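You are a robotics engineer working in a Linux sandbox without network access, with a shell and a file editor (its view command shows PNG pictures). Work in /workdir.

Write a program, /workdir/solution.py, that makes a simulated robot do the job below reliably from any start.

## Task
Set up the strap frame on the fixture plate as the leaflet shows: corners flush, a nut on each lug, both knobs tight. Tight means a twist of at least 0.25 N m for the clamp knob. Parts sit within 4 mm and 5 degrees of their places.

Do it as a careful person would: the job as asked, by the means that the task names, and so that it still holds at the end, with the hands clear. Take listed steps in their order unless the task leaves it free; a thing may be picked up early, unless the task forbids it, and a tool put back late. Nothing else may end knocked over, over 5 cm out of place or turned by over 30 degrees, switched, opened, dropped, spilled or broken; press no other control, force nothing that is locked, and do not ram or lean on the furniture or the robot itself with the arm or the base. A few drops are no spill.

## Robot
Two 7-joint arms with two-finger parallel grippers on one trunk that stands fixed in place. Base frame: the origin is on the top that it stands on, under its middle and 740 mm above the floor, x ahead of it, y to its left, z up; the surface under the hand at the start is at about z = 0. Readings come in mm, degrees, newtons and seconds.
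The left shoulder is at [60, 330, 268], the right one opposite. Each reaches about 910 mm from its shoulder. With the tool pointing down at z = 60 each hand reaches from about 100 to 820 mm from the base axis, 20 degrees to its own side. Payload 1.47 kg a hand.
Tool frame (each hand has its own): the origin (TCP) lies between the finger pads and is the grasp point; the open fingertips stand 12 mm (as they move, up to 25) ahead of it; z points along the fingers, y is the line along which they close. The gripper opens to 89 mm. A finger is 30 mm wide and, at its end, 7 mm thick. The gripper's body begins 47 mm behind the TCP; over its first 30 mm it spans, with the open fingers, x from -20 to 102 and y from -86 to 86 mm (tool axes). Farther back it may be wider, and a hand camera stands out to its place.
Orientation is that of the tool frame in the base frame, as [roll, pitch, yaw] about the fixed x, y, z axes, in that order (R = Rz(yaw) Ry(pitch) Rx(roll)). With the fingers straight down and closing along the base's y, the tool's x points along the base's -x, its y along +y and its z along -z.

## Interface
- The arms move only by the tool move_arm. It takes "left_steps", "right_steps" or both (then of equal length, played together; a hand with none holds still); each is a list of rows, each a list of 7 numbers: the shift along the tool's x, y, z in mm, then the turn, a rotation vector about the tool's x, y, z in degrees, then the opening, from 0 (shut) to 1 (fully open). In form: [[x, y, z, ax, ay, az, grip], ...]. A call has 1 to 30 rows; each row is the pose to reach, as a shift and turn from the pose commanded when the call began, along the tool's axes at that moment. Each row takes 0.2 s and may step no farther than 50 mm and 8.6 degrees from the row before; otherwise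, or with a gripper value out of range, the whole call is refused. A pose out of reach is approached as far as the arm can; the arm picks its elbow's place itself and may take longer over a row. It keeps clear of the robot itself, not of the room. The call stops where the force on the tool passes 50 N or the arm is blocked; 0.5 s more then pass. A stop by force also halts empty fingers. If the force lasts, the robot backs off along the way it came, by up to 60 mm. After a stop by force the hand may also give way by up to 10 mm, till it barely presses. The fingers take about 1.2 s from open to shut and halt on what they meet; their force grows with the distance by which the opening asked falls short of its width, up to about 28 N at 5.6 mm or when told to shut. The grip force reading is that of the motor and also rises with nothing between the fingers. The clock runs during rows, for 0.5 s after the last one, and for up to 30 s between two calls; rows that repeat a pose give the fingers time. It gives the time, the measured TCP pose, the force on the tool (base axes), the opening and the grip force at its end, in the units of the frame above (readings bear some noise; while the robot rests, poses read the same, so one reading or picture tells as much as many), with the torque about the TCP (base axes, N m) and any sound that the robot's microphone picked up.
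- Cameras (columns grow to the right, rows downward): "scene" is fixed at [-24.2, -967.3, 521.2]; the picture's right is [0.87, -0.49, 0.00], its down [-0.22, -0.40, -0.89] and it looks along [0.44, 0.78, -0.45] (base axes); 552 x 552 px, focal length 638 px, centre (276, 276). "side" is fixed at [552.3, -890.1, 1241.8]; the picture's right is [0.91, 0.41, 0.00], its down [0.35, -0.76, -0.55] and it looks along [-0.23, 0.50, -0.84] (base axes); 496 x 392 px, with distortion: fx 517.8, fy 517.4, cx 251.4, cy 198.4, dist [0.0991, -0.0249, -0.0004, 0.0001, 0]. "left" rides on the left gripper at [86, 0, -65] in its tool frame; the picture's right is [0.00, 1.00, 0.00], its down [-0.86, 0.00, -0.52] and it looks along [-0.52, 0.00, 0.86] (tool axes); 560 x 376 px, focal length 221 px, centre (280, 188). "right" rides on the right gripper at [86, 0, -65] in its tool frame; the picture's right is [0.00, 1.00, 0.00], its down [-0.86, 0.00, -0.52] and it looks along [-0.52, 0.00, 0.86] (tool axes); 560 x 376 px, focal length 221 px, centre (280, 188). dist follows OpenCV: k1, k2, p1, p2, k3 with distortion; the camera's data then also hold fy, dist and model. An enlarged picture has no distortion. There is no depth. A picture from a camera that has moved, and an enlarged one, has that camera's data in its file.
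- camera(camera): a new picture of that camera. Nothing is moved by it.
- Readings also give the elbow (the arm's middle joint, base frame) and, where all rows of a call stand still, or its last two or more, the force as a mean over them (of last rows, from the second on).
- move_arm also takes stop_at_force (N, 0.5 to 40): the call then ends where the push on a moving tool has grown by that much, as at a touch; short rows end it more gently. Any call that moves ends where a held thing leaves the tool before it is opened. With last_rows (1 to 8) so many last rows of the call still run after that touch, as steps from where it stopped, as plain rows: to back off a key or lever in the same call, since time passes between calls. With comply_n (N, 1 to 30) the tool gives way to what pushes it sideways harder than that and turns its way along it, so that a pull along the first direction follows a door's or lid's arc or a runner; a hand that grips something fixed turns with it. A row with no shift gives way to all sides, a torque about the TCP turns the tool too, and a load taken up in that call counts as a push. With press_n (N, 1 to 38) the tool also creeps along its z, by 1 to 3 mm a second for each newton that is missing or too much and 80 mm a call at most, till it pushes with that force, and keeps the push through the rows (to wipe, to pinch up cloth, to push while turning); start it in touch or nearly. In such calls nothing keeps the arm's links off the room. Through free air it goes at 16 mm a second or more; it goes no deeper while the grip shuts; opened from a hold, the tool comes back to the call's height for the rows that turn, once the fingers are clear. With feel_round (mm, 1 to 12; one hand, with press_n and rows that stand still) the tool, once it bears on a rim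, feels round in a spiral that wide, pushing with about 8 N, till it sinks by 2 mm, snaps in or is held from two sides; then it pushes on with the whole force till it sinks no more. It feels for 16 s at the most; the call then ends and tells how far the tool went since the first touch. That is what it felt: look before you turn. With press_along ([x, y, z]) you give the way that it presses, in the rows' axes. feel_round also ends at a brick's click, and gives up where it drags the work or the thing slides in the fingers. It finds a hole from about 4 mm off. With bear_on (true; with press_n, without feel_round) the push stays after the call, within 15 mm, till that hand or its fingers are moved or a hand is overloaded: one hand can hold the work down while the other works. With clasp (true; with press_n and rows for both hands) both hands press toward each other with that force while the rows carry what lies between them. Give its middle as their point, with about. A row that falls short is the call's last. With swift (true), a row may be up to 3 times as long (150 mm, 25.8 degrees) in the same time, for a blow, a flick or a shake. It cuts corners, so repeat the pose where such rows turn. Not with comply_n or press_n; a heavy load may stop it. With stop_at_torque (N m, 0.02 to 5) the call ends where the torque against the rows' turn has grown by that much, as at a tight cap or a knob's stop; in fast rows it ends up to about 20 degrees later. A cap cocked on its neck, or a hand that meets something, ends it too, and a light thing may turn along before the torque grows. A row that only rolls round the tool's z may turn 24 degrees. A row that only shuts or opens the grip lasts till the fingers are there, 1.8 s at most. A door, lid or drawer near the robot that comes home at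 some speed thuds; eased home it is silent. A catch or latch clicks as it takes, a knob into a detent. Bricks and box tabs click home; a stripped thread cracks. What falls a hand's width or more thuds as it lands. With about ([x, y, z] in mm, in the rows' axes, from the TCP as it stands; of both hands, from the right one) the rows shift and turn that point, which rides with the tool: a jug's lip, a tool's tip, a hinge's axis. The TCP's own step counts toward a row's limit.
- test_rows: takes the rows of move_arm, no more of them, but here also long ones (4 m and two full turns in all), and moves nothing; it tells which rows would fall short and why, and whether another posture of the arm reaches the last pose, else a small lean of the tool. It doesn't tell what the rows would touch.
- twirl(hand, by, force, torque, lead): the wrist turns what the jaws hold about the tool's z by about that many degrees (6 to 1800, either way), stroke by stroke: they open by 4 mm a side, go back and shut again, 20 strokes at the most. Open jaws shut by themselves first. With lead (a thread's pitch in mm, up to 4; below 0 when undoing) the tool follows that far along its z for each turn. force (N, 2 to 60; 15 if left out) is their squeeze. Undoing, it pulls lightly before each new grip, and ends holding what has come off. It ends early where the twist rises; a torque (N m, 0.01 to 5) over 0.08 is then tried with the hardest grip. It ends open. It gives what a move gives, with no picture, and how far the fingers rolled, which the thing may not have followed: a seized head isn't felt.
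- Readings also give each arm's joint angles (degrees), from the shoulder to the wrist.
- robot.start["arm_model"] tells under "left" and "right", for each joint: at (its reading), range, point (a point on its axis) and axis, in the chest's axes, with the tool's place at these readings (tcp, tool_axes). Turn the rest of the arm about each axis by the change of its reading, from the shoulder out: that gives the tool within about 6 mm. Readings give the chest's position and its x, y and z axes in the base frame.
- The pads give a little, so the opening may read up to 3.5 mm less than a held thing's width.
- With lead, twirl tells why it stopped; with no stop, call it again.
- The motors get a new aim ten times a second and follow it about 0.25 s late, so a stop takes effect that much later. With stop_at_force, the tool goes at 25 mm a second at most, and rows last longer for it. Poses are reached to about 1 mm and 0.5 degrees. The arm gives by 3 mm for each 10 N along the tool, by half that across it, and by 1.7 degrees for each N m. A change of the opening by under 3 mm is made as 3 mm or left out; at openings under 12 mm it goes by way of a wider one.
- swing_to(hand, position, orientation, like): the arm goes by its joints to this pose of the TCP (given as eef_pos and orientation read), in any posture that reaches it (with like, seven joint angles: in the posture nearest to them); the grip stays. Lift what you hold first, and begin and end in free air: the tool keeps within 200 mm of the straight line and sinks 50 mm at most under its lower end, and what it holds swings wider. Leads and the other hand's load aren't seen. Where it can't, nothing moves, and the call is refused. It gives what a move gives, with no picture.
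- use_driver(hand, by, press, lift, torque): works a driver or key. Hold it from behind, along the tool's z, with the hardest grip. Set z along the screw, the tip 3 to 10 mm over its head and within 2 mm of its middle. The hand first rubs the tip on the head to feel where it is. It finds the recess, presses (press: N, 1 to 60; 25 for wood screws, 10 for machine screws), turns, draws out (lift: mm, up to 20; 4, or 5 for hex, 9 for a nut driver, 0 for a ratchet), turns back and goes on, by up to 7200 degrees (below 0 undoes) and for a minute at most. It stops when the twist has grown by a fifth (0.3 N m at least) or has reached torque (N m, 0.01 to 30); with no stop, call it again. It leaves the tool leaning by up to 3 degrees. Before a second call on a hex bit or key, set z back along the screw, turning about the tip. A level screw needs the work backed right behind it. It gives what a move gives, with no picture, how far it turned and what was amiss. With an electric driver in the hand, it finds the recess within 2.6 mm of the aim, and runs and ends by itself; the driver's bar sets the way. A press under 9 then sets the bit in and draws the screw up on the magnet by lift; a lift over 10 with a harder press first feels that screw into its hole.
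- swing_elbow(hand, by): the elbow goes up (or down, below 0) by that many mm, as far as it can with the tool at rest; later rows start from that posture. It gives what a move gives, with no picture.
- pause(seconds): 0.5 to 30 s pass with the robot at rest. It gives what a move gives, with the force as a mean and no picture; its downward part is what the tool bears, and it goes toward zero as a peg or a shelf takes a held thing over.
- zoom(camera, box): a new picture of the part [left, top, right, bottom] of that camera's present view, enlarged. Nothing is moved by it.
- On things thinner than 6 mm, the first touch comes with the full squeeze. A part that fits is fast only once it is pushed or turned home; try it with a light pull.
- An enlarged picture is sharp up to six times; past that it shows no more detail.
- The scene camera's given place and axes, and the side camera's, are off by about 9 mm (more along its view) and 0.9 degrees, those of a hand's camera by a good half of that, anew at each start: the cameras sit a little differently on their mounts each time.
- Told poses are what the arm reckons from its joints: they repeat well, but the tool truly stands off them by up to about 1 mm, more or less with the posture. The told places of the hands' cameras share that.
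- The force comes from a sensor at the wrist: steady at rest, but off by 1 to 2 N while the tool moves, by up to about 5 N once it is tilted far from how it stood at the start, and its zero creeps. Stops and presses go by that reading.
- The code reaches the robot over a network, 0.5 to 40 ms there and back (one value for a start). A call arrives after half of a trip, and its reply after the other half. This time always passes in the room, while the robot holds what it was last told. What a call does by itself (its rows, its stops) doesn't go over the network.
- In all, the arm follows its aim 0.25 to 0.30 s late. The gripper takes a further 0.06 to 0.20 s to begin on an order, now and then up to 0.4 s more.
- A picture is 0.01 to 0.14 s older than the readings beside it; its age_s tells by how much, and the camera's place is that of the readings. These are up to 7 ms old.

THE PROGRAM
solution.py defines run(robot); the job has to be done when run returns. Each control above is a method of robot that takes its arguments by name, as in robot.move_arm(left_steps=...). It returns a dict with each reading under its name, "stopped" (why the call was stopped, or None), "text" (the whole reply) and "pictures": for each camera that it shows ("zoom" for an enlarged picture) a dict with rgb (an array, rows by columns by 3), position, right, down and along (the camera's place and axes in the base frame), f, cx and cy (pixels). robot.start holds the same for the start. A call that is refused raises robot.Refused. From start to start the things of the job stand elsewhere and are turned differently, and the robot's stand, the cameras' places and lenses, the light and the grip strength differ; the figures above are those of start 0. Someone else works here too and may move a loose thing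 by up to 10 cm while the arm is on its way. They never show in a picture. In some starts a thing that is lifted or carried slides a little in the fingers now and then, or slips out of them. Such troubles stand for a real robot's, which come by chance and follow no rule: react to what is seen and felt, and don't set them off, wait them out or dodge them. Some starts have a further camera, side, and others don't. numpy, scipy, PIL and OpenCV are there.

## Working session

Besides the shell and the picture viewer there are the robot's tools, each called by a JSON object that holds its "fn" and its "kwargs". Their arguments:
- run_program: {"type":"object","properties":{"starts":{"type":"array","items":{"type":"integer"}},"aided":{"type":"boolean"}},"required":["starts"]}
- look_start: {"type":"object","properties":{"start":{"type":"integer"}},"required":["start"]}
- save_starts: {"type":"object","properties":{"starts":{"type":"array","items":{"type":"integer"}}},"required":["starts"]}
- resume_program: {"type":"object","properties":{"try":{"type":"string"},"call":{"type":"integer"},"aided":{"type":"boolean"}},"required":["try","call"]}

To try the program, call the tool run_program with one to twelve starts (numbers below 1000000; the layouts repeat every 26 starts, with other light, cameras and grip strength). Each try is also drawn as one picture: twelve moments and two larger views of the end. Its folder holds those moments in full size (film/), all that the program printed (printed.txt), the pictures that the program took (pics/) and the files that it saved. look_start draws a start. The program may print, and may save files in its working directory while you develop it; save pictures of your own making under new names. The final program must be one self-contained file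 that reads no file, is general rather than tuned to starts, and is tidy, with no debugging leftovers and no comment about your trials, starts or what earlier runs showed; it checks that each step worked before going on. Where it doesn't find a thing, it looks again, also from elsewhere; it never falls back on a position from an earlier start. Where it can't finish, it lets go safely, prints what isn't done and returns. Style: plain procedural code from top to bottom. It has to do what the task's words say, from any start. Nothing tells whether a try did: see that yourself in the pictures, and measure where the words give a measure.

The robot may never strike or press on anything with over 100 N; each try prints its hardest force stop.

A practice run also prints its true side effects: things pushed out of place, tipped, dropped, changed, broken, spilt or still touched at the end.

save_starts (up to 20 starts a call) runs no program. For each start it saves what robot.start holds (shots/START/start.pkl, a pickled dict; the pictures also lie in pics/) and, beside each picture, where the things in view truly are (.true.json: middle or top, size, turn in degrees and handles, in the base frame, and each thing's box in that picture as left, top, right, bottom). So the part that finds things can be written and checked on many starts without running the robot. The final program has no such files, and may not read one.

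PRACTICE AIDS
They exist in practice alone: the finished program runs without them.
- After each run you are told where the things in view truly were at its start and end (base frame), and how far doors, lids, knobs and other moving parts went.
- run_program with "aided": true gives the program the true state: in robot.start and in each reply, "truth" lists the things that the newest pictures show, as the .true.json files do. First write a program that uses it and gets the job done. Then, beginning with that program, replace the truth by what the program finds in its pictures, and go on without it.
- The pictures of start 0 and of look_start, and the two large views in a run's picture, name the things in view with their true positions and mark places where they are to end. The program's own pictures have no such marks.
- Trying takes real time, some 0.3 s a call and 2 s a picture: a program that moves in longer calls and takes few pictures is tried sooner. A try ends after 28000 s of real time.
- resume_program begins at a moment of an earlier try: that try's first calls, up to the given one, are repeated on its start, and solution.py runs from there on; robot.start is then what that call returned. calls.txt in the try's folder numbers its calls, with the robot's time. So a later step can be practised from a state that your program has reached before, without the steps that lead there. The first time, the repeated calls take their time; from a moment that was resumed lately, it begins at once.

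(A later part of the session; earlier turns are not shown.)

```bash
cd /workdir; cat dev/p2_vision.py
```

```text
# ---------------------------------------------------------------- fitting shapes to pictures

def make_view(picture, hand, tool_pose, width):
    """A picture with its camera's pose, as told and as calibrated, and the fingers that are in the way."""
    axes = Rotation.from_matrix(np.array([picture['right'], picture['down'], picture['along']]).T).as_matrix()
    told = pose(picture['position'], axes)
    fingers = [apply(tool_pose, box(*(corners + ((-1,), (1,))).T)) for corners in finger_boxes(width, width)]
    return dict(rgb=picture['rgb'], told=told, eye=told @ job.camera_fix[hand], hand=hand, f=picture['f'],
                centre=np.array((picture['cx'], picture['cy'])), size=np.array(picture['rgb'].shape[1::-1]),
                fingers=fingers, finger_hulls=[planes_of(piece) for piece in fingers], cache={})


def pixels(view, points):
    local = apply(inv(view['eye']), points)
    return view['centre'] + view['f'] * local[..., :2] / np.maximum(local[..., 2:], 1)


def hidden(points, eye, hulls):
    """Which points lie behind or inside one of the convex hulls, seen from the eye."""
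    out = np.zeros(len(points), bool)
    for planes in hulls:
        rate = (eye - points) @ planes[:, :3].T + 1e-9
        crossing = -(points @ planes[:, :3].T + planes[:, 3] + 0.15) / rate
        enter = np.where(rate < 0, crossing, -np.inf).max(1)
        leave = np.where(rate > 0, crossing, np.inf).min(1)
        out |= (enter < leave) & (leave > 0) & (enter < 1)
    return out


def in_sight(view, points, others):
    """Which points the view shows, past the fingers and the other things."""
    uv, eye = pixels(view, points), view['eye'][:3, 3]
    seen = ((uv > 4) & (uv < view['size'] - 4)).all(1) & ~hidden(points, eye, view['finger_hulls'])
    rays = (points - eye) / norm(points - eye, axis=1)[:, None]
    for other in others:
        model, back = SHAPES[other['kind']], inv(other['pose'])
        near = seen & (norm(np.cross(rays, middle_of(other) - eye), axis=1) < model['radius'])
        if near.any():
            seen[near] = ~hidden(apply(back, points[near]), apply(back, eye), model['hulls'])
    return seen


def without(things, *left_out):
    return [thing for thing in things if not any(thing is other for other in left_out)]


def middle_of(thing):
    return apply(thing['pose'], SHAPES[thing['kind']]['middle'])


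def edges_from(eye, model, most):
    """Which of a shape's edge points show from a place in its own frame, and the weights of all."""
    front1, front2 = (((eye - model['point']) * model[side]).sum(1) > 0 for side in ('n1', 'n2'))
    weight = np.where(front1 != front2, 1.0, model['crease'] * front1)
    keep = np.flatnonzero(weight)
    keep = keep[::len(keep) // most + 1]
    return keep[~hidden(model['point'][keep], eye, model['hulls'])], weight


def outline(view, model, T, others, most=600):
    """The edge points that the view should show: places, pixels, normals in the picture and weights."""
    keep, weight = edges_from(apply(inv(T), view['eye'][:3, 3]), model, most)
    keep = keep[in_sight(view, apply(T, model['point'][keep]), others)]
    points = apply(T, model['point'][keep])
    uv = pixels(view, points)
    tangent = (pixels(view, points + 0.01 * model['along'][keep] @ T[:3, :3].T) - uv) * 100
    length = norm(tangent, axis=1) + 1e-6
    return points, uv, tangent[:, ::-1] * (-1, 1) / length[:, None], weight[keep] * length


def edge_strength(view, uv, normal, step, reach):
    """The contrast across each edge point, at so many steps to either side of it."""
    level = int(np.clip(np.log2(step) + 0.5, 0, 3))
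    if 'pyramid' not in view['cache']:
        pyramid = view['cache']['pyramid'] = [cv2.GaussianBlur(view['rgb'], (7, 7), 0.7)]
        for _ in range(3):
            pyramid.append(cv2.pyrDown(pyramid[-1]))
    line = uv[:, None] - 0.5 + normal[:, None] * np.arange(-reach - 1, reach + 2)[:, None] * step
    slide = normal[:, None, ::-1] * (1.2 * step, -1.2 * step)
    colour = sum(np.float32(cv2.remap(view['cache']['pyramid'][level], np.float32((line + k * slide) / 2 ** level),
                                      None, cv2.INTER_LINEAR, borderMode=cv2.BORDER_REPLICATE)) for k in (-1, 0, 1)) / 3
    slope = colour[:, 2:] - colour[:, :-2]
    return np.sqrt(slope.mean(2) ** 2 + 3 * slope.var(2)) / (colour.mean((1, 2))[:, None] + 25)


def edge_readings(views, model, T, basis, others, scale, reach):
    """For all edge points: how they shift with the pose, the contrast round them and their weight."""
    shifts, strengths, weights = [np.zeros((0, 6))], [np.zeros((0, 2 * reach + 1))], [np.zeros(0)]
    for view in views:
        points, uv, normal, weight = outline(view, model, T, others)
        if len(points) >= 8:
            arm = points - apply(T, model['middle'])
            motion = basis[:3].T[:, None] + np.cross(np.radians(basis[3:].T)[:, None], arm)
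            shift = ((pixels(view, points + 0.001 * motion) - uv) * normal).sum(2).T * 1000
            step = max(1.0, np.percentile(norm(shift, axis=1), 90) * scale / 7)
            shifts.append(shift / step)
            strengths.append(edge_strength(view, uv, normal, step, reach))
            weights.append(weight / max(2 * step, weight.mean()))
    return np.vstack(shifts), np.vstack(strengths), np.concatenate(weights)


TRIALS = np.vstack([np.zeros(6), np.random.default_rng(0).uniform(-1, 1, (1200, 6))])


def fit(views, kind, T, spread, others=(), axes=np.eye(3), rounds=4):
    """Moves a pose, by about its spread along and round the axes, till the shape's edges lie on the
    pictures' edges. Gives the pose and the share of the outline that was found."""
    model, spread = SHAPES[kind], np.array(spread, float)
    basis, free = np.kron(np.eye(2), axes) * spread, spread > 0
    moved, share = np.zeros(6), 0.0
    for scale in [0.5 ** k for k in range(rounds)] + [0, 0, 0]:
        reach = 10 if scale else 4
        shift, strength, weight = edge_readings(views, model, T, basis, others, scale, reach)
        rows = np.arange(len(shift))
        if not len(rows):
            return T, 0.0
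        if scale:
            response = strength / (strength + 0.12) * weight[:, None] / weight.sum()
            response[:, [0, -1]] = np.median(response, axis=1)[:, None]
            trials = TRIALS * scale * free
            at = np.clip(np.rint(trials @ shift.T).astype(int) + reach, 0, 2 * reach)
            change = trials[(response[rows, at].sum(1) - 0.01 * ((trials + moved) ** 2).sum(1)).argmax()]
        else:
            inner = strength[:, 1:-1]
            peaks = inner * (inner >= strength[:, :-2]) * (inner >= strength[:, 2:])
            best = (peaks * np.exp(-np.arange(1 - reach, reach) ** 2 / 8)).argmax(1)
            before, top, after = (strength[rows, best + k] for k in range(3))
            offset = best + 1 - reach + np.clip((after - before) / (2 * (2 * top - before - after) + 1e-6), -0.5, 0.5)
            trust = weight * peaks[rows, best] ** 2 / (top ** 2 + 0.06 ** 2)
            change = np.zeros(6)
            for _ in range(5):
                w = trust / (1 + (offset - shift @ change) ** 2) ** 2
                change = np.linalg.solve(shift.T @ (shift * w[:, None]) + 4 * np.eye(6),
                                         shift.T @ (w * offset) - 4 * moved)
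            share = (trust / (1 + ((offset - shift @ change) / 1.5) ** 4)).sum() / weight.sum()
        moved += change
        twist, middle = basis @ change, apply(T, model['middle'])
        T = pose(middle + twist[:3], turn(twist[3:])) @ pose(-middle) @ T
    return T, share


def edge_hits(view, uv, normal):
    """From 0 to 1, how clearly a picture shows an edge at each point."""
    across = edge_strength(view, uv, normal, 1.0, 2)
    along = edge_strength(view, uv, normal[:, ::-1] * (1, -1), 1.0, 1).mean(1)
    inner = across[:, 1:-1]
    clear = np.maximum((inner * (inner >= across[:, :-2]) * (inner >= across[:, 2:])).max(1) - along, 0)
    return clear ** 2 / (clear ** 2 + 0.04 ** 2)


def known_edges(view, things, low=-np.inf, high=np.inf):
    """The joint outline that the plate and the parts among the things should show, between two pixels of a view."""
    outlines = []
    for thing in things:
        if thing['kind'] in WAYS or 'plate' in thing['kind']:
            key = thing['kind'], thing['pose'].tobytes()
            if key not in view['cache']:
                view['cache'][key] = outline(view, SHAPES[thing['kind']], thing['pose'], (), 3000)
            outlines.append(view['cache'][key])
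    points, uv, normal, weight = (np.concatenate(part) for part in zip(*outlines))
    keep = ((uv > low) & (uv < high)).all(1)
    keep[keep] = in_sight(view, points[keep], things)
    return points[keep], uv[keep], normal[keep], weight[keep]


def own_share(views, thing, others):
    """How much of a thing's outline the views show. Edges that other things account for do not count,
    and those of them that show where the thing would hide them count against it."""
    found, total = 0, 1e-6
    for view in views:
        _, uv, normal, weight = outline(view, SHAPES[thing['kind']], thing['pose'], others)
        if len(uv) < 8:
            continue
        gap = 3 * max(1, view['f'] / norm(view['eye'][:3, 3] - middle_of(thing)))
        points, known_uv, known_normal, known_weight = known_edges(view, others, uv.min(0) - gap, uv.max(0) + gap)
        mine, theirs = (np.column_stack([place / gap, across[:, 0] ** 2 - across[:, 1] ** 2, 2 * across.prod(1)])
                        for place, across in ((uv, normal), (known_uv, known_normal)))
        own = cKDTree(theirs).query(mine)[0] > 1
        covered = ~in_sight(view, points, [thing]) & (cKDTree(mine).query(theirs)[0] > 1)
        found += (weight * own) @ edge_hits(view, uv, normal)
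        total += weight @ np.where(own, 1, 0.25)
        if covered.any():
            found -= 0.5 * known_weight[covered] @ edge_hits(view, known_uv[covered], known_normal[covered])
    return found / total


def calibrate(views, plate):
    """Finds how one hand's camera sits on its mount, from its views of the plate. Gives the plate's pose."""
    marks, sightings = np.array([(x, y, 0) for x, y in HOLES], float), []
    for view in views:
        seen = in_sight(view, apply(plate, marks), ())
        if seen.sum() >= 10:
            T, _ = fit([view], 'plate', plate, (20, 20, 18, 0, 0, 2))
            T, share = fit([view], 'plate', T, (3, 3, 3, 1.2, 1.2, 1.2), rounds=2)
            if share > 0.55:
                sightings.append((view, marks[seen], pixels(view, apply(T, marks[seen]))))
    if len(sightings) < 3:
        raise Trouble('the plate shows in too few pictures')

    def misses(values):
        fix, T = pose(values[:3], turn(values[3:6])), flat(*values[6:])
        return np.concatenate([((pixels(dict(view, eye=view['told'] @ fix), apply(T, points)) - seen_at).ravel()
                                * 200 / view['f']) for view, points, seen_at in sightings]
                              + [values[:3] / 8, values[3:6], [3 * (values[8] - PLATE_TOP)]])

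    best = least_squares(misses, [0] * 6 + [*plate[:3, 3], heading(plate[:, 0])], loss='soft_l1', f_scale=0.5).x
    for view in views:
        job.camera_fix[view['hand']] = pose(best[:3], turn(best[3:6]))
        view['eye'] = view['told'] @ job.camera_fix[view['hand']]
    return flat(*best[6:])


# ---------------------------------------------------------------- finding things by colour

CELL = 2.0
BENCH = ((-80, 760), (-780, 780))


def around(point, reach):
    return np.add.outer(point[:2], (-reach, reach))


def ramp(value, low, high):
    return np.clip((value - low) / (high - low), 0, 1)


def coarse(view, image):
    """An image of a view at the size of its camera's plain pictures."""
    return cv2.resize(image, job.lens[view['hand']]['size'].tolist(), interpolation=cv2.INTER_AREA)


def tints(view):
    """Per pixel: log brightness, log of red over green and log of blue over green."""
    image = coarse(view, cv2.GaussianBlur(np.float32(view['rgb']), (0, 0), 1.0))
    red, green, blue = np.log(image + 6).transpose(2, 0, 1)
    return np.dstack([(red + green + blue) / 3, red - green, blue - green])


def finger_mask(view):
    mask = np.zeros(view['rgb'].shape[:2], np.uint8)
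    for piece in view['fingers']:
        cv2.fillConvexPoly(mask, cv2.convexHull(pixels(view, piece).astype(np.int32)), 1)
    return cv2.dilate(mask, np.ones((9, 9), np.uint8))


def learn_table_tint(view):
    """The bench top's tint in this hand's camera: the commonest one among the brighter pixels."""
    values = tints(view)[coarse(view, finger_mask(view)) == 0][::3]
    values = values[values[:, 0] > np.percentile(values[:, 0], 50)]
    tint = np.median(values, axis=0)
    for _ in range(5):
        tint = np.median(values[norm(values[:, 1:] - tint[1:], axis=1) < 0.08], axis=0)
    job.table_tint[view['hand']] = tint


def colour_map(view, colour):
    """Per pixel, from 0 to 100, how well it matches a colour; -1 where the fingers are."""
    if 'table' not in view['cache']:
        light, red, blue = (tints(view) - job.table_tint[view['hand']]).transpose(2, 0, 1)
        cool = blue - red
        table = ramp(np.abs(cool), 0.2, 0.1) * ramp(light, -1.2, -0.9)
        maps = dict(table=table, any=1 - table,
                    red=ramp(red, 0.4, 0.6),
                    blue=ramp(cool, 0.55, 0.8),
                    wood=ramp(cool, -0.14, -0.24) * ramp(red, 0.6, 0.45),
                    brass=ramp(blue + 0.8 * red, -0.2, -0.4) * ramp(red, 0.02, 0.1),
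                    black=ramp(light - 0.4 * ramp(cool, 0.1, 0.2), -0.8, -1.15) * ramp(np.hypot(red, blue), 0.55, 0.4),
                    steel=ramp(cool, 0.08, 0.18) * ramp(cool, 0.7, 0.5) * ramp(light, -1.4, -1.1))
        fingers = coarse(view, finger_mask(view))
        view['cache'].update({name: np.int8(np.where(fingers, -1, 100 * m)) for name, m in maps.items()})
    return view['cache'][colour]


def looked_up(view, image, points):
    """An image's values where a view shows points, in hundreds; NaN where they are not in the picture."""
    uv = np.float32(pixels(view, points) * (len(image) / view['size'][1]) - 0.5)
    values = cv2.remap(image, uv.reshape(len(uv), -1, 2), None, cv2.INTER_NEAREST, borderValue=-1)
    return np.where(values < 0, np.nan, np.float32(values) / 100).reshape(points.shape[:-1])


def colour_at(view, colour, points):
    return looked_up(view, colour_map(view, colour), points)


def from_above(views, colour, xs, ys, z):
    """For each view, how well the cells of a level plane match a colour."""
    grid = np.stack(np.broadcast_arrays(xs[:, None], ys, z), axis=2)
    return np.array([colour_at(view, colour, grid) for view in views])


def mean_seen(values):
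    return np.nansum(values, axis=0) / np.maximum(np.isfinite(values).sum(0), 1)


def depth_in(thing, points):
    """How deep points lie in a thing; below 0, they are at least that far outside."""
    local = apply(inv(thing['pose']), points)
    return np.max([-(local @ planes[:, :3].T + planes[:, 3]).max(-1) for planes in SHAPES[thing['kind']]['hulls']], 0)


def skin_points(thing):
    return apply(thing['pose'], SHAPES[thing['kind']]['skin'])


def near(thing, others, margin):
    reach = SHAPES[thing['kind']]['radius'] + margin
    return [other for other in others if other is not thing
            and norm(middle_of(other) - middle_of(thing)) < reach + SHAPES[other['kind']]['radius']]


def overlaps(thing, others):
    """Whether a thing would be inside one of the others. An upright pin may be in a hole of the plate."""
    pegged = 'pin' in thing['kind'] and lean(thing['pose']) < 5
    depths = (depth_in(other, skin_points(thing)) for other in near(thing, others, 0)
              if not (pegged and other['kind'] == 'plate'))
    return any((depth > -0.5).mean() > 0.5 or (depth > 3).mean() > 0.05 for depth in depths)


def relief(things, xs, ys):
    """The height of the things over each cell."""
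    heights = np.zeros((len(xs), len(ys)), np.float32)
    pieces = [apply(thing['pose'], piece) for thing in things for piece in SHAPES[thing['kind']]['pieces']]
    for piece in sorted(pieces, key=lambda piece: piece[:, 2].max()):
        cells = np.rint((piece[:, 1::-1] - (ys[0], xs[0])) / (xs[1] - xs[0])).astype(np.int32)
        cv2.fillConvexPoly(heights, cv2.convexHull(cells), float(piece[:, 2].max()))
    return heights


def footprint(kind, T, z):
    """Two filters: the mean over this cut through the shape, and over a ring round it."""
    ticks = CELL * np.arange(-(SHAPES[kind]['radius'] // CELL + 5), SHAPES[kind]['radius'] // CELL + 6)
    inside = depth_in(dict(kind=kind, pose=T), np.stack(np.broadcast_arrays(ticks[:, None], ticks, z), axis=2)) > 0
    ring = (cv2.dilate(inside.astype(np.uint8), np.ones((7, 7), np.uint8)) > 0) & ~inside
    return np.float32(inside / inside.sum()), np.float32(ring / ring.sum())


def filtered(cells, kernel):
    return cv2.filter2D(np.float32(cells), -1, kernel, borderType=cv2.BORDER_CONSTANT)


def proposals(views, kind, way, region, others, count):
    """The poses, on the bench or on other things, at which a kind's colour shows in its form."""
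    rest, period, level, colour = way.pose, way.period, way.level, COLOURS.get(kind, 'steel')
    xs, ys = (np.arange(low, high, CELL) for low, high in region)
    yaws = np.arange(0, period, min(20, 300 / SHAPES[kind]['radius']))
    filters = [footprint(kind, flat(0, 0, 0, yaw) @ rest, level) for yaw in yaws]
    heights, poses = relief(others, xs, ys), []
    open_bench = cv2.dilate(heights, np.ones((11, 11), np.uint8)) == 0
    for support, low, high in ((0, 0, 8), (16, 8, 30), (45, 30, 60)):
        seen = mean_seen(from_above(views, colour, xs, ys, support + level)) * (heights < support + level + 2)
        busy = np.maximum(seen, open_bench * mean_seen(from_above(views, 'any', xs, ys, support + level)))
        best, best_yaw = np.zeros((2, *heights.shape), np.float32)
        for yaw, (inside, ring) in zip(yaws, filters):
            score = filtered(seen, inside) - 0.9 * filtered(busy, ring)
            best_yaw[score > best], best = yaw, np.maximum(best, score)
        best *= (heights >= low) & (heights < high)
        for _ in range(count):
            i, j = np.unravel_index(best.argmax(), best.shape)
            if best[i, j] < 0.2:
                break
            poses.append(flat(xs[i], ys[j], heights[i, j], best_yaw[i, j]) @ rest)
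            cv2.circle(best, (int(j), int(i)), 9, 0, -1)
    return poses


def colour_share(views, thing, others):
    """How much of a thing's surface shows its colour."""
    colour, skin = COLOURS.get(thing['kind'], 'steel'), skin_points(thing)
    skin = skin[::len(skin) // 300 + 1]
    values = [colour_at(view, colour, skin)[in_sight(view, skin, others)] for view in views]
    return float(mean_seen(np.concatenate(values)))
```

```bash
cd /workdir; cat dev/p2b_search.py dev/p2c_find.py
```

```text
# ---------------------------------------------------------------- finding things by their edges

BINS = 8
CONTRASTS = np.array([(1, 1, 1), (1, -1, 0), (1, 1, -2)]) / np.sqrt([[9], [2], [6]])
DIRECTIONS = Rotation.random(200, random_state=0).apply((0, 0, 1))


def silhouettes(model):
    """For each of the directions: points spread over the outline that a shape shows from there, and their tangents."""
    if 'silhouettes' not in model:
        picks = []
        for direction in DIRECTIONS:
            keep, weight = edges_from(model['middle'] + 300 * direction, model, 400)
            run = np.cumsum(weight[keep] * norm(np.cross(model['along'][keep], direction), axis=1))
            picks.append(keep[np.searchsorted(run, run[-1] * (np.arange(36) + 0.5) / 36)])
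        model['silhouettes'] = np.float32((model['point'] - model['middle'])[picks]), np.float32(model['along'][picks])
    return model['silhouettes']


def bin_of(x, y):
    return np.rint(np.arctan2(y, x) * (BINS / np.pi)).astype(int) % BINS


def stray_edges(view, others):
    """For each direction and pixel: how strong an edge runs there that none of the known things accounts for."""
    image = cv2.GaussianBlur(np.float32(view['rgb']), (0, 0), 1.0)
    light = cv2.blur(image.mean(2), (9, 9)) + 25
    image = cv2.transform(image, CONTRASTS)
    across, down = (cv2.Sobel(image, -1, *order, scale=0.25) for order in ((1, 0), (0, 1)))
    xx, xy, yy = (np.einsum('ijk,ijk->ij', *pair) / light ** 2 for pair in ((across,) * 2, (across, down), (down,) * 2))
    known = np.tile(finger_mask(view), (BINS, 1, 1))
    _, uv, normal, _ = known_edges(view, others)
    for place, tangent in zip(uv, normal[:, ::-1] * (1, -1)):
        ends = np.int32([place - 3 * tangent, place + 3 * tangent]).tolist()
        for layer in bin_of(*tangent) + np.arange(-1, 2):
            cv2.line(known[layer % BINS], *ends, 1, 8)
    for k in range(BINS):
        cos, sin = (float(wave(k * np.pi / BINS)) for wave in (np.cos, np.sin))
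        square = np.clip(sin * sin * xx - 2 * sin * cos * xy + cos * cos * yy, 0, xx + yy)
        strength = np.maximum(np.sqrt(square) - np.sqrt(xx + yy - square) - 0.015, 0) * (known[k] == 0)
        yield np.uint8(255 * strength / (strength + 0.06))


def edge_layers(view, others):
    """The stray edges, widened by some pixels, less what chance would give in their neighbourhood."""
    disc = cv2.getStructuringElement(cv2.MORPH_ELLIPSE, (7, 7))
    wide = (cv2.GaussianBlur(cv2.dilate(layer, disc), (0, 0), 1.5) for layer in stray_edges(view, others))
    return np.int8([coarse(view, np.int16(layer) // 2 - cv2.blur(layer, (36, 36)) // 3) for layer in wide])


def edge_match(view, layers, model, axes, middles):
    """For many poses, from 0 to 1, how well the shape's outline meets the edge layers; NaN if it is out of view."""
    back = np.float32(inv(view['eye']))
    sights = np.einsum('nji,nj->ni', axes, np.float32(view['eye'][:3, 3]) - middles)
    facing = (sights @ np.float32(DIRECTIONS.T)).argmax(1)
    turned = (back[:3, :3] @ axes).transpose(0, 2, 1)
    points, tangents = (values[facing] @ turned for values in silhouettes(model))
    points += apply(back, middles)[:, None]
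    rays = points[..., :2] / np.maximum(points[..., 2:], 1)
    _, height, width = layers.shape
    f, *centre = np.float32((view['f'], *view['centre'])) * np.float32(width / view['size'][0])
    u, v = (np.int32(centre[k] + f * rays[..., k]) for k in range(2))
    inside = (u >= 0) & (u < width) & (v >= 0) & (v < height)
    bins = bin_of(*(tangents[..., k] - rays[..., k] * tangents[..., 2] for k in range(2)))
    return np.where(inside.mean(1) > 0.6, (layers[bins, v * inside, u * inside] * inside).mean(1) / 127, np.nan)


def come_to_rest(model, axes, places, ground, rng):
    """Tips shapes over places on the ground till their middles are as low as can be. Gives their axes and middles."""
    xs, ys, heights = ground
    skin = model['skin'] - model['middle']
    skin = np.float32(skin[np.unique(np.rint(skin / max(5, model['radius'] / 9)), axis=0, return_index=True)[1]]).T
    axes, cells = np.float32(axes), np.float32((places - (xs[0], ys[0])) / CELL + 0.5)

    def height(axes, cells):
        i, j = (np.int32(axes[:, k] @ skin / CELL + cells[:, k, None]) for k in range(2))
        under = heights.take(i * len(ys) + j, mode='clip')
        return (under - axes[:, 2] @ skin).max(1)

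    z = height(axes, cells)
    for angle in (32, 22, 15, 10, 7, 4, 2):
        first = rng.uniform(0, 2 * np.pi)
        for side in first + np.arange(5) * 0.8 * np.pi:
            tipped = np.float32(turn((angle * np.cos(side), angle * np.sin(side), 0))) @ axes
            lower = height(tipped, cells)
            better = lower < z - 0.2
            axes[better], z[better] = tipped[better], lower[better]
    return axes, np.float32(np.column_stack([places, z]))


def edge_proposals(views, kind, region, others, count):
    """The poses, however they lean, at which a kind's outline best meets the edges that nothing else accounts for."""
    model, rng = SHAPES[kind], np.random.default_rng(0)
    xs, ys = (np.arange(low - 110, high + 110, CELL) for low, high in region)
    ground = xs, ys, relief([other for other in others if other['kind'] != 'clutter'], xs, ys)
    layers = [edge_layers(view, others) for view in views]

    grid = np.stack(np.broadcast_arrays(xs[:, None], ys, ground[2] + 8), axis=2)
    stir = mean_seen([looked_up(view, np.maximum(layer.max(0), 0), grid) for view, layer in zip(views, layers)])
    stir = (cv2.GaussianBlur(stir, (0, 0), 4) ** 2 * (ground[2] < 100))[55:-55, 55:-55].ravel() + 1e-9
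    places = grid[55:-55, 55:-55, :2].reshape(-1, 2)[rng.choice(len(stir), 60000, p=stir / stir.sum())]
    odds = np.array([1 + way.period * model['radius'] / 400 for way in WAYS[kind]])
    ways = np.array([way.pose[:3, :3] for way in WAYS[kind]])[rng.choice(len(odds), len(places), p=odds / odds.sum())]
    axes = turn(np.outer(rng.uniform(0, 360, len(places)), (0, 0, 1))) @ ways

    for survivors, children in ((400, 40), (100, 60), (count, 0)):
        batches = [come_to_rest(model, axes[k:k + 4000], places[k:k + 4000], ground, rng)
                   for k in range(0, len(axes), 4000)]
        scores = np.hstack([[edge_match(view, layer, model, *batch) for view, layer in zip(views, layers)]
                            for batch in batches])
        scores = np.nansum(scores, 0) / (np.isfinite(scores).sum(0) + 1)
        axes, middles = (np.concatenate(part)[np.argsort(-scores)] for part in zip(*batches))
        spots = np.column_stack([middles[:, :2] / 10, 1.5 * np.abs(axes[:, 2, 2])])
        best = np.sort(np.unique(np.rint(spots), axis=0, return_index=True)[1])[:survivors]
        if not children:
            return [pose(middles[k], Rotation.from_matrix(axes[k]).as_matrix()) @ pose(-model['middle']) for k in best]
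        best = np.repeat(best, children)
        places = middles[best, :2] + rng.normal(0, 2.5, (len(best), 2))
        axes = turn(np.outer(rng.normal(0, min(12, 200 / model['radius']), len(best)), (0, 0, 1))) @ axes[best]


# ---------------------------------------------------------------- finding things

def best_views(views, thing, others, count=4):
    """The views that show a thing largest and most nearly whole."""
    skin = skin_points(thing)
    skin = skin[::len(skin) // 40 + 1]
    worth = np.array([in_sight(view, skin, others).mean() ** 2 * view['f']
                      / norm(view['eye'][:3, 3] - middle_of(thing)) for view in views])
    return [views[k] for k in np.argsort(-worth)[:count] if worth[k] > 0.1 * worth.max()]


def rating(views, thing, others):
    """From 0 to 1, how sure it is that a thing lies as its pose says."""
    views = best_views(views, thing, others)
    if not views or overlaps(thing, others):
        return 0.0
    colour = ramp(colour_share(views, thing, others), -0.1, 0.4)
    return own_share(views, thing, others) * colour * (1 if len(views) > 1 else 0.7)


def examine(views, kind, T, others):
    """Fits a kind near a pose, lying level or leaning on something, and tells how sure that is."""
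    T = righted(kind, T)
    thing, radius = dict(kind=kind, pose=T, sure=0.0), SHAPES[kind]['radius']
    views = best_views(views, thing, others)
    if not views:
        return thing
    thing['pose'], share = fit(views, kind, T, (6, 6, 0, 0, 0, min(25, 500 / radius)), others)
    if kind == 'knob' and 5 < lean(T) < 175:
        thing['pose'], share = fit(views, kind, thing['pose'], (2, 2, 2, 0, 0, 30), others, thing['pose'][:3, :3])
    thing['sure'] = rating(views, thing, others)
    if len(views) > 1 and share > 0.2 and thing['sure'] < 0.8:
        sway = min(22, 500 / radius)
        leaning = dict(kind=kind, pose=fit(views, kind, thing['pose'], (4, 4, 6, sway, sway, sway / 2), others,
                                           rounds=5)[0])
        skin = skin_points(leaning)
        propped = any(depth_in(other, skin).max() > -2.5 for other in near(leaning, others, 5))
        leaning['sure'] = rating(views, leaning, others) - (0.07 if propped else 0.22)
        changed = abs(lean(leaning['pose']) - lean(T)) > 2 or abs(middle_of(leaning) - middle_of(thing))[2] > 2.5
        if changed and skin[:, 2].min() > -2 and leaning['sure'] > thing['sure']:
            return dict(leaning, pose=righted(kind, leaning['pose']))
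    return thing


def surest(views, candidates, count, others):
    """Up to so many of the candidates, each of which is sure even where the ones before it are there."""
    found = []
    while len(found) < count:
        candidates = [thing for thing in candidates if thing['sure'] > 0.3]
        if not candidates:
            break
        found.append(max(candidates, key=lambda thing: thing['sure']))
        candidates = [dict(thing, sure=min(thing['sure'], rating(views, thing, others + found)))
                      if near(thing, found, 40) else thing for thing in without(candidates, *found)]
    return found


def find(views, kind, count, others, region, guesses=()):
    """Up to so many things of a kind, the surest first: at the guessed poses, by its colour in each way
    that it can lie, and at last by its edges alone."""
    searches = [partial(proposals, views, kind, way, region, others, count + 3) for way in WAYS[kind]]
    searches += [partial(edge_proposals, views, kind, region, others, count + 7)] * (kind in HOLDS)
    candidates, found = [examine(views, kind, T, others) for T in guesses], []
    for search in searches:
        for T in search():
            thing = examine(views, kind, T, others)
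            candidates.append(dict(thing, sure=thing['sure'] - 0.04 * (lean(T) > 3)))
        found = surest(views, candidates, count, others)
        if sum(thing['sure'] > 0.62 for thing in found) == count:
            break
    return found


def spot_plate(view):
    """The plate's rough pose: a blue-grey slab with the yellow stripe along its front. None if it is not seen."""
    xs, ys = (np.arange(low, high, CELL) for low, high in BENCH)
    slab = np.nan_to_num(from_above([view], 'any', xs, ys, PLATE_TOP)[0], nan=0.5)
    yellow, brown = (np.nan_to_num(from_above([view], colour, xs, ys, PLATE_TOP)[0]) for colour in ('brass', 'wood'))
    slab, yellow = slab * (1 - brown), cv2.dilate(yellow, np.ones((5, 5), np.uint8))
    candidates = []
    for yaw in range(0, 360, 4):
        inside, ring = footprint('plate', flat(0, 0, 0, yaw), -1)
        score = filtered(slab, inside - 0.8 * ring)
        for x, y in apply(flat(0, 0, 0, yaw), [(-95, y, 0) for y in range(-135, 136, 30)])[:, :2] / CELL:
            score += 0.05 * np.roll(yellow, (-round(x), -round(y)), (0, 1))
        i, j = np.unravel_index(score.argmax(), score.shape)
        candidates.append((score.max(), xs[i], ys[j], yaw))
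    _, x, y, yaw = max(candidates)
    T, _ = fit([view], 'plate', flat(x, y, PLATE_TOP, yaw), (12, 12, 18, 0, 0, 4))
    tipped, share = fit([view], 'plate', T, (3, 3, 3, 1.2, 1.2, 1.2), rounds=2)
    return flat(*tipped[:2, 3], PLATE_TOP, heading(tipped[:, 0])) if share > 0.45 else None


def find_leaflet(views, plate, others):
    """The leaflet's easel, looked for all over the space behind the plate."""
    fits = []
    for x in range(160, 380, 45):
        for y in range(-150, 151, 60):
            T = plate @ flat(x, y, -PLATE_TOP)
            fits.append(fit(best_views(views, dict(kind='leaflet', pose=T), ()), 'leaflet', T,
                            (30, 40, 0, 0, 0, 10), others, rounds=5))
    T, share = max(fits, key=lambda found: found[1])
    return [dict(kind='leaflet', pose=T)] if share > 0.45 else []


def find_clutter(views, known, region):
    """Posts that fill whatever else stands on the bench: space where no view sees through to the bare top."""
    xs, ys = (np.arange(low, high, 12.0) for low, high in region)
    solid = cv2.dilate(relief(known, xs, ys), np.ones((3, 3), np.uint8)) == 0
    tops = np.zeros(solid.shape, np.float32)
    for z in range(30, 120, 15):
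        bare = from_above(views, 'table', xs, ys, z)
        grid = np.stack(np.broadcast_arrays(xs[:, None], ys, z), axis=2)
        for view, cells in zip(views, bare):
            cells[~in_sight(view, grid.reshape(-1, 3), known).reshape(solid.shape)] = np.nan
        filled = np.isfinite(bare).any(0) & (np.nan_to_num(bare).max(0) < 0.5)
        solid = binary_opening(solid & (filled | binary_closing(filled, np.ones((3, 3)))), np.ones((4, 4)))
        tops[binary_dilation(solid)] = z + 15
    return [dict(kind='clutter', pose=flat(xs[i], ys[j], tops[i, j])) for i, j in np.argwhere(tops)]
```

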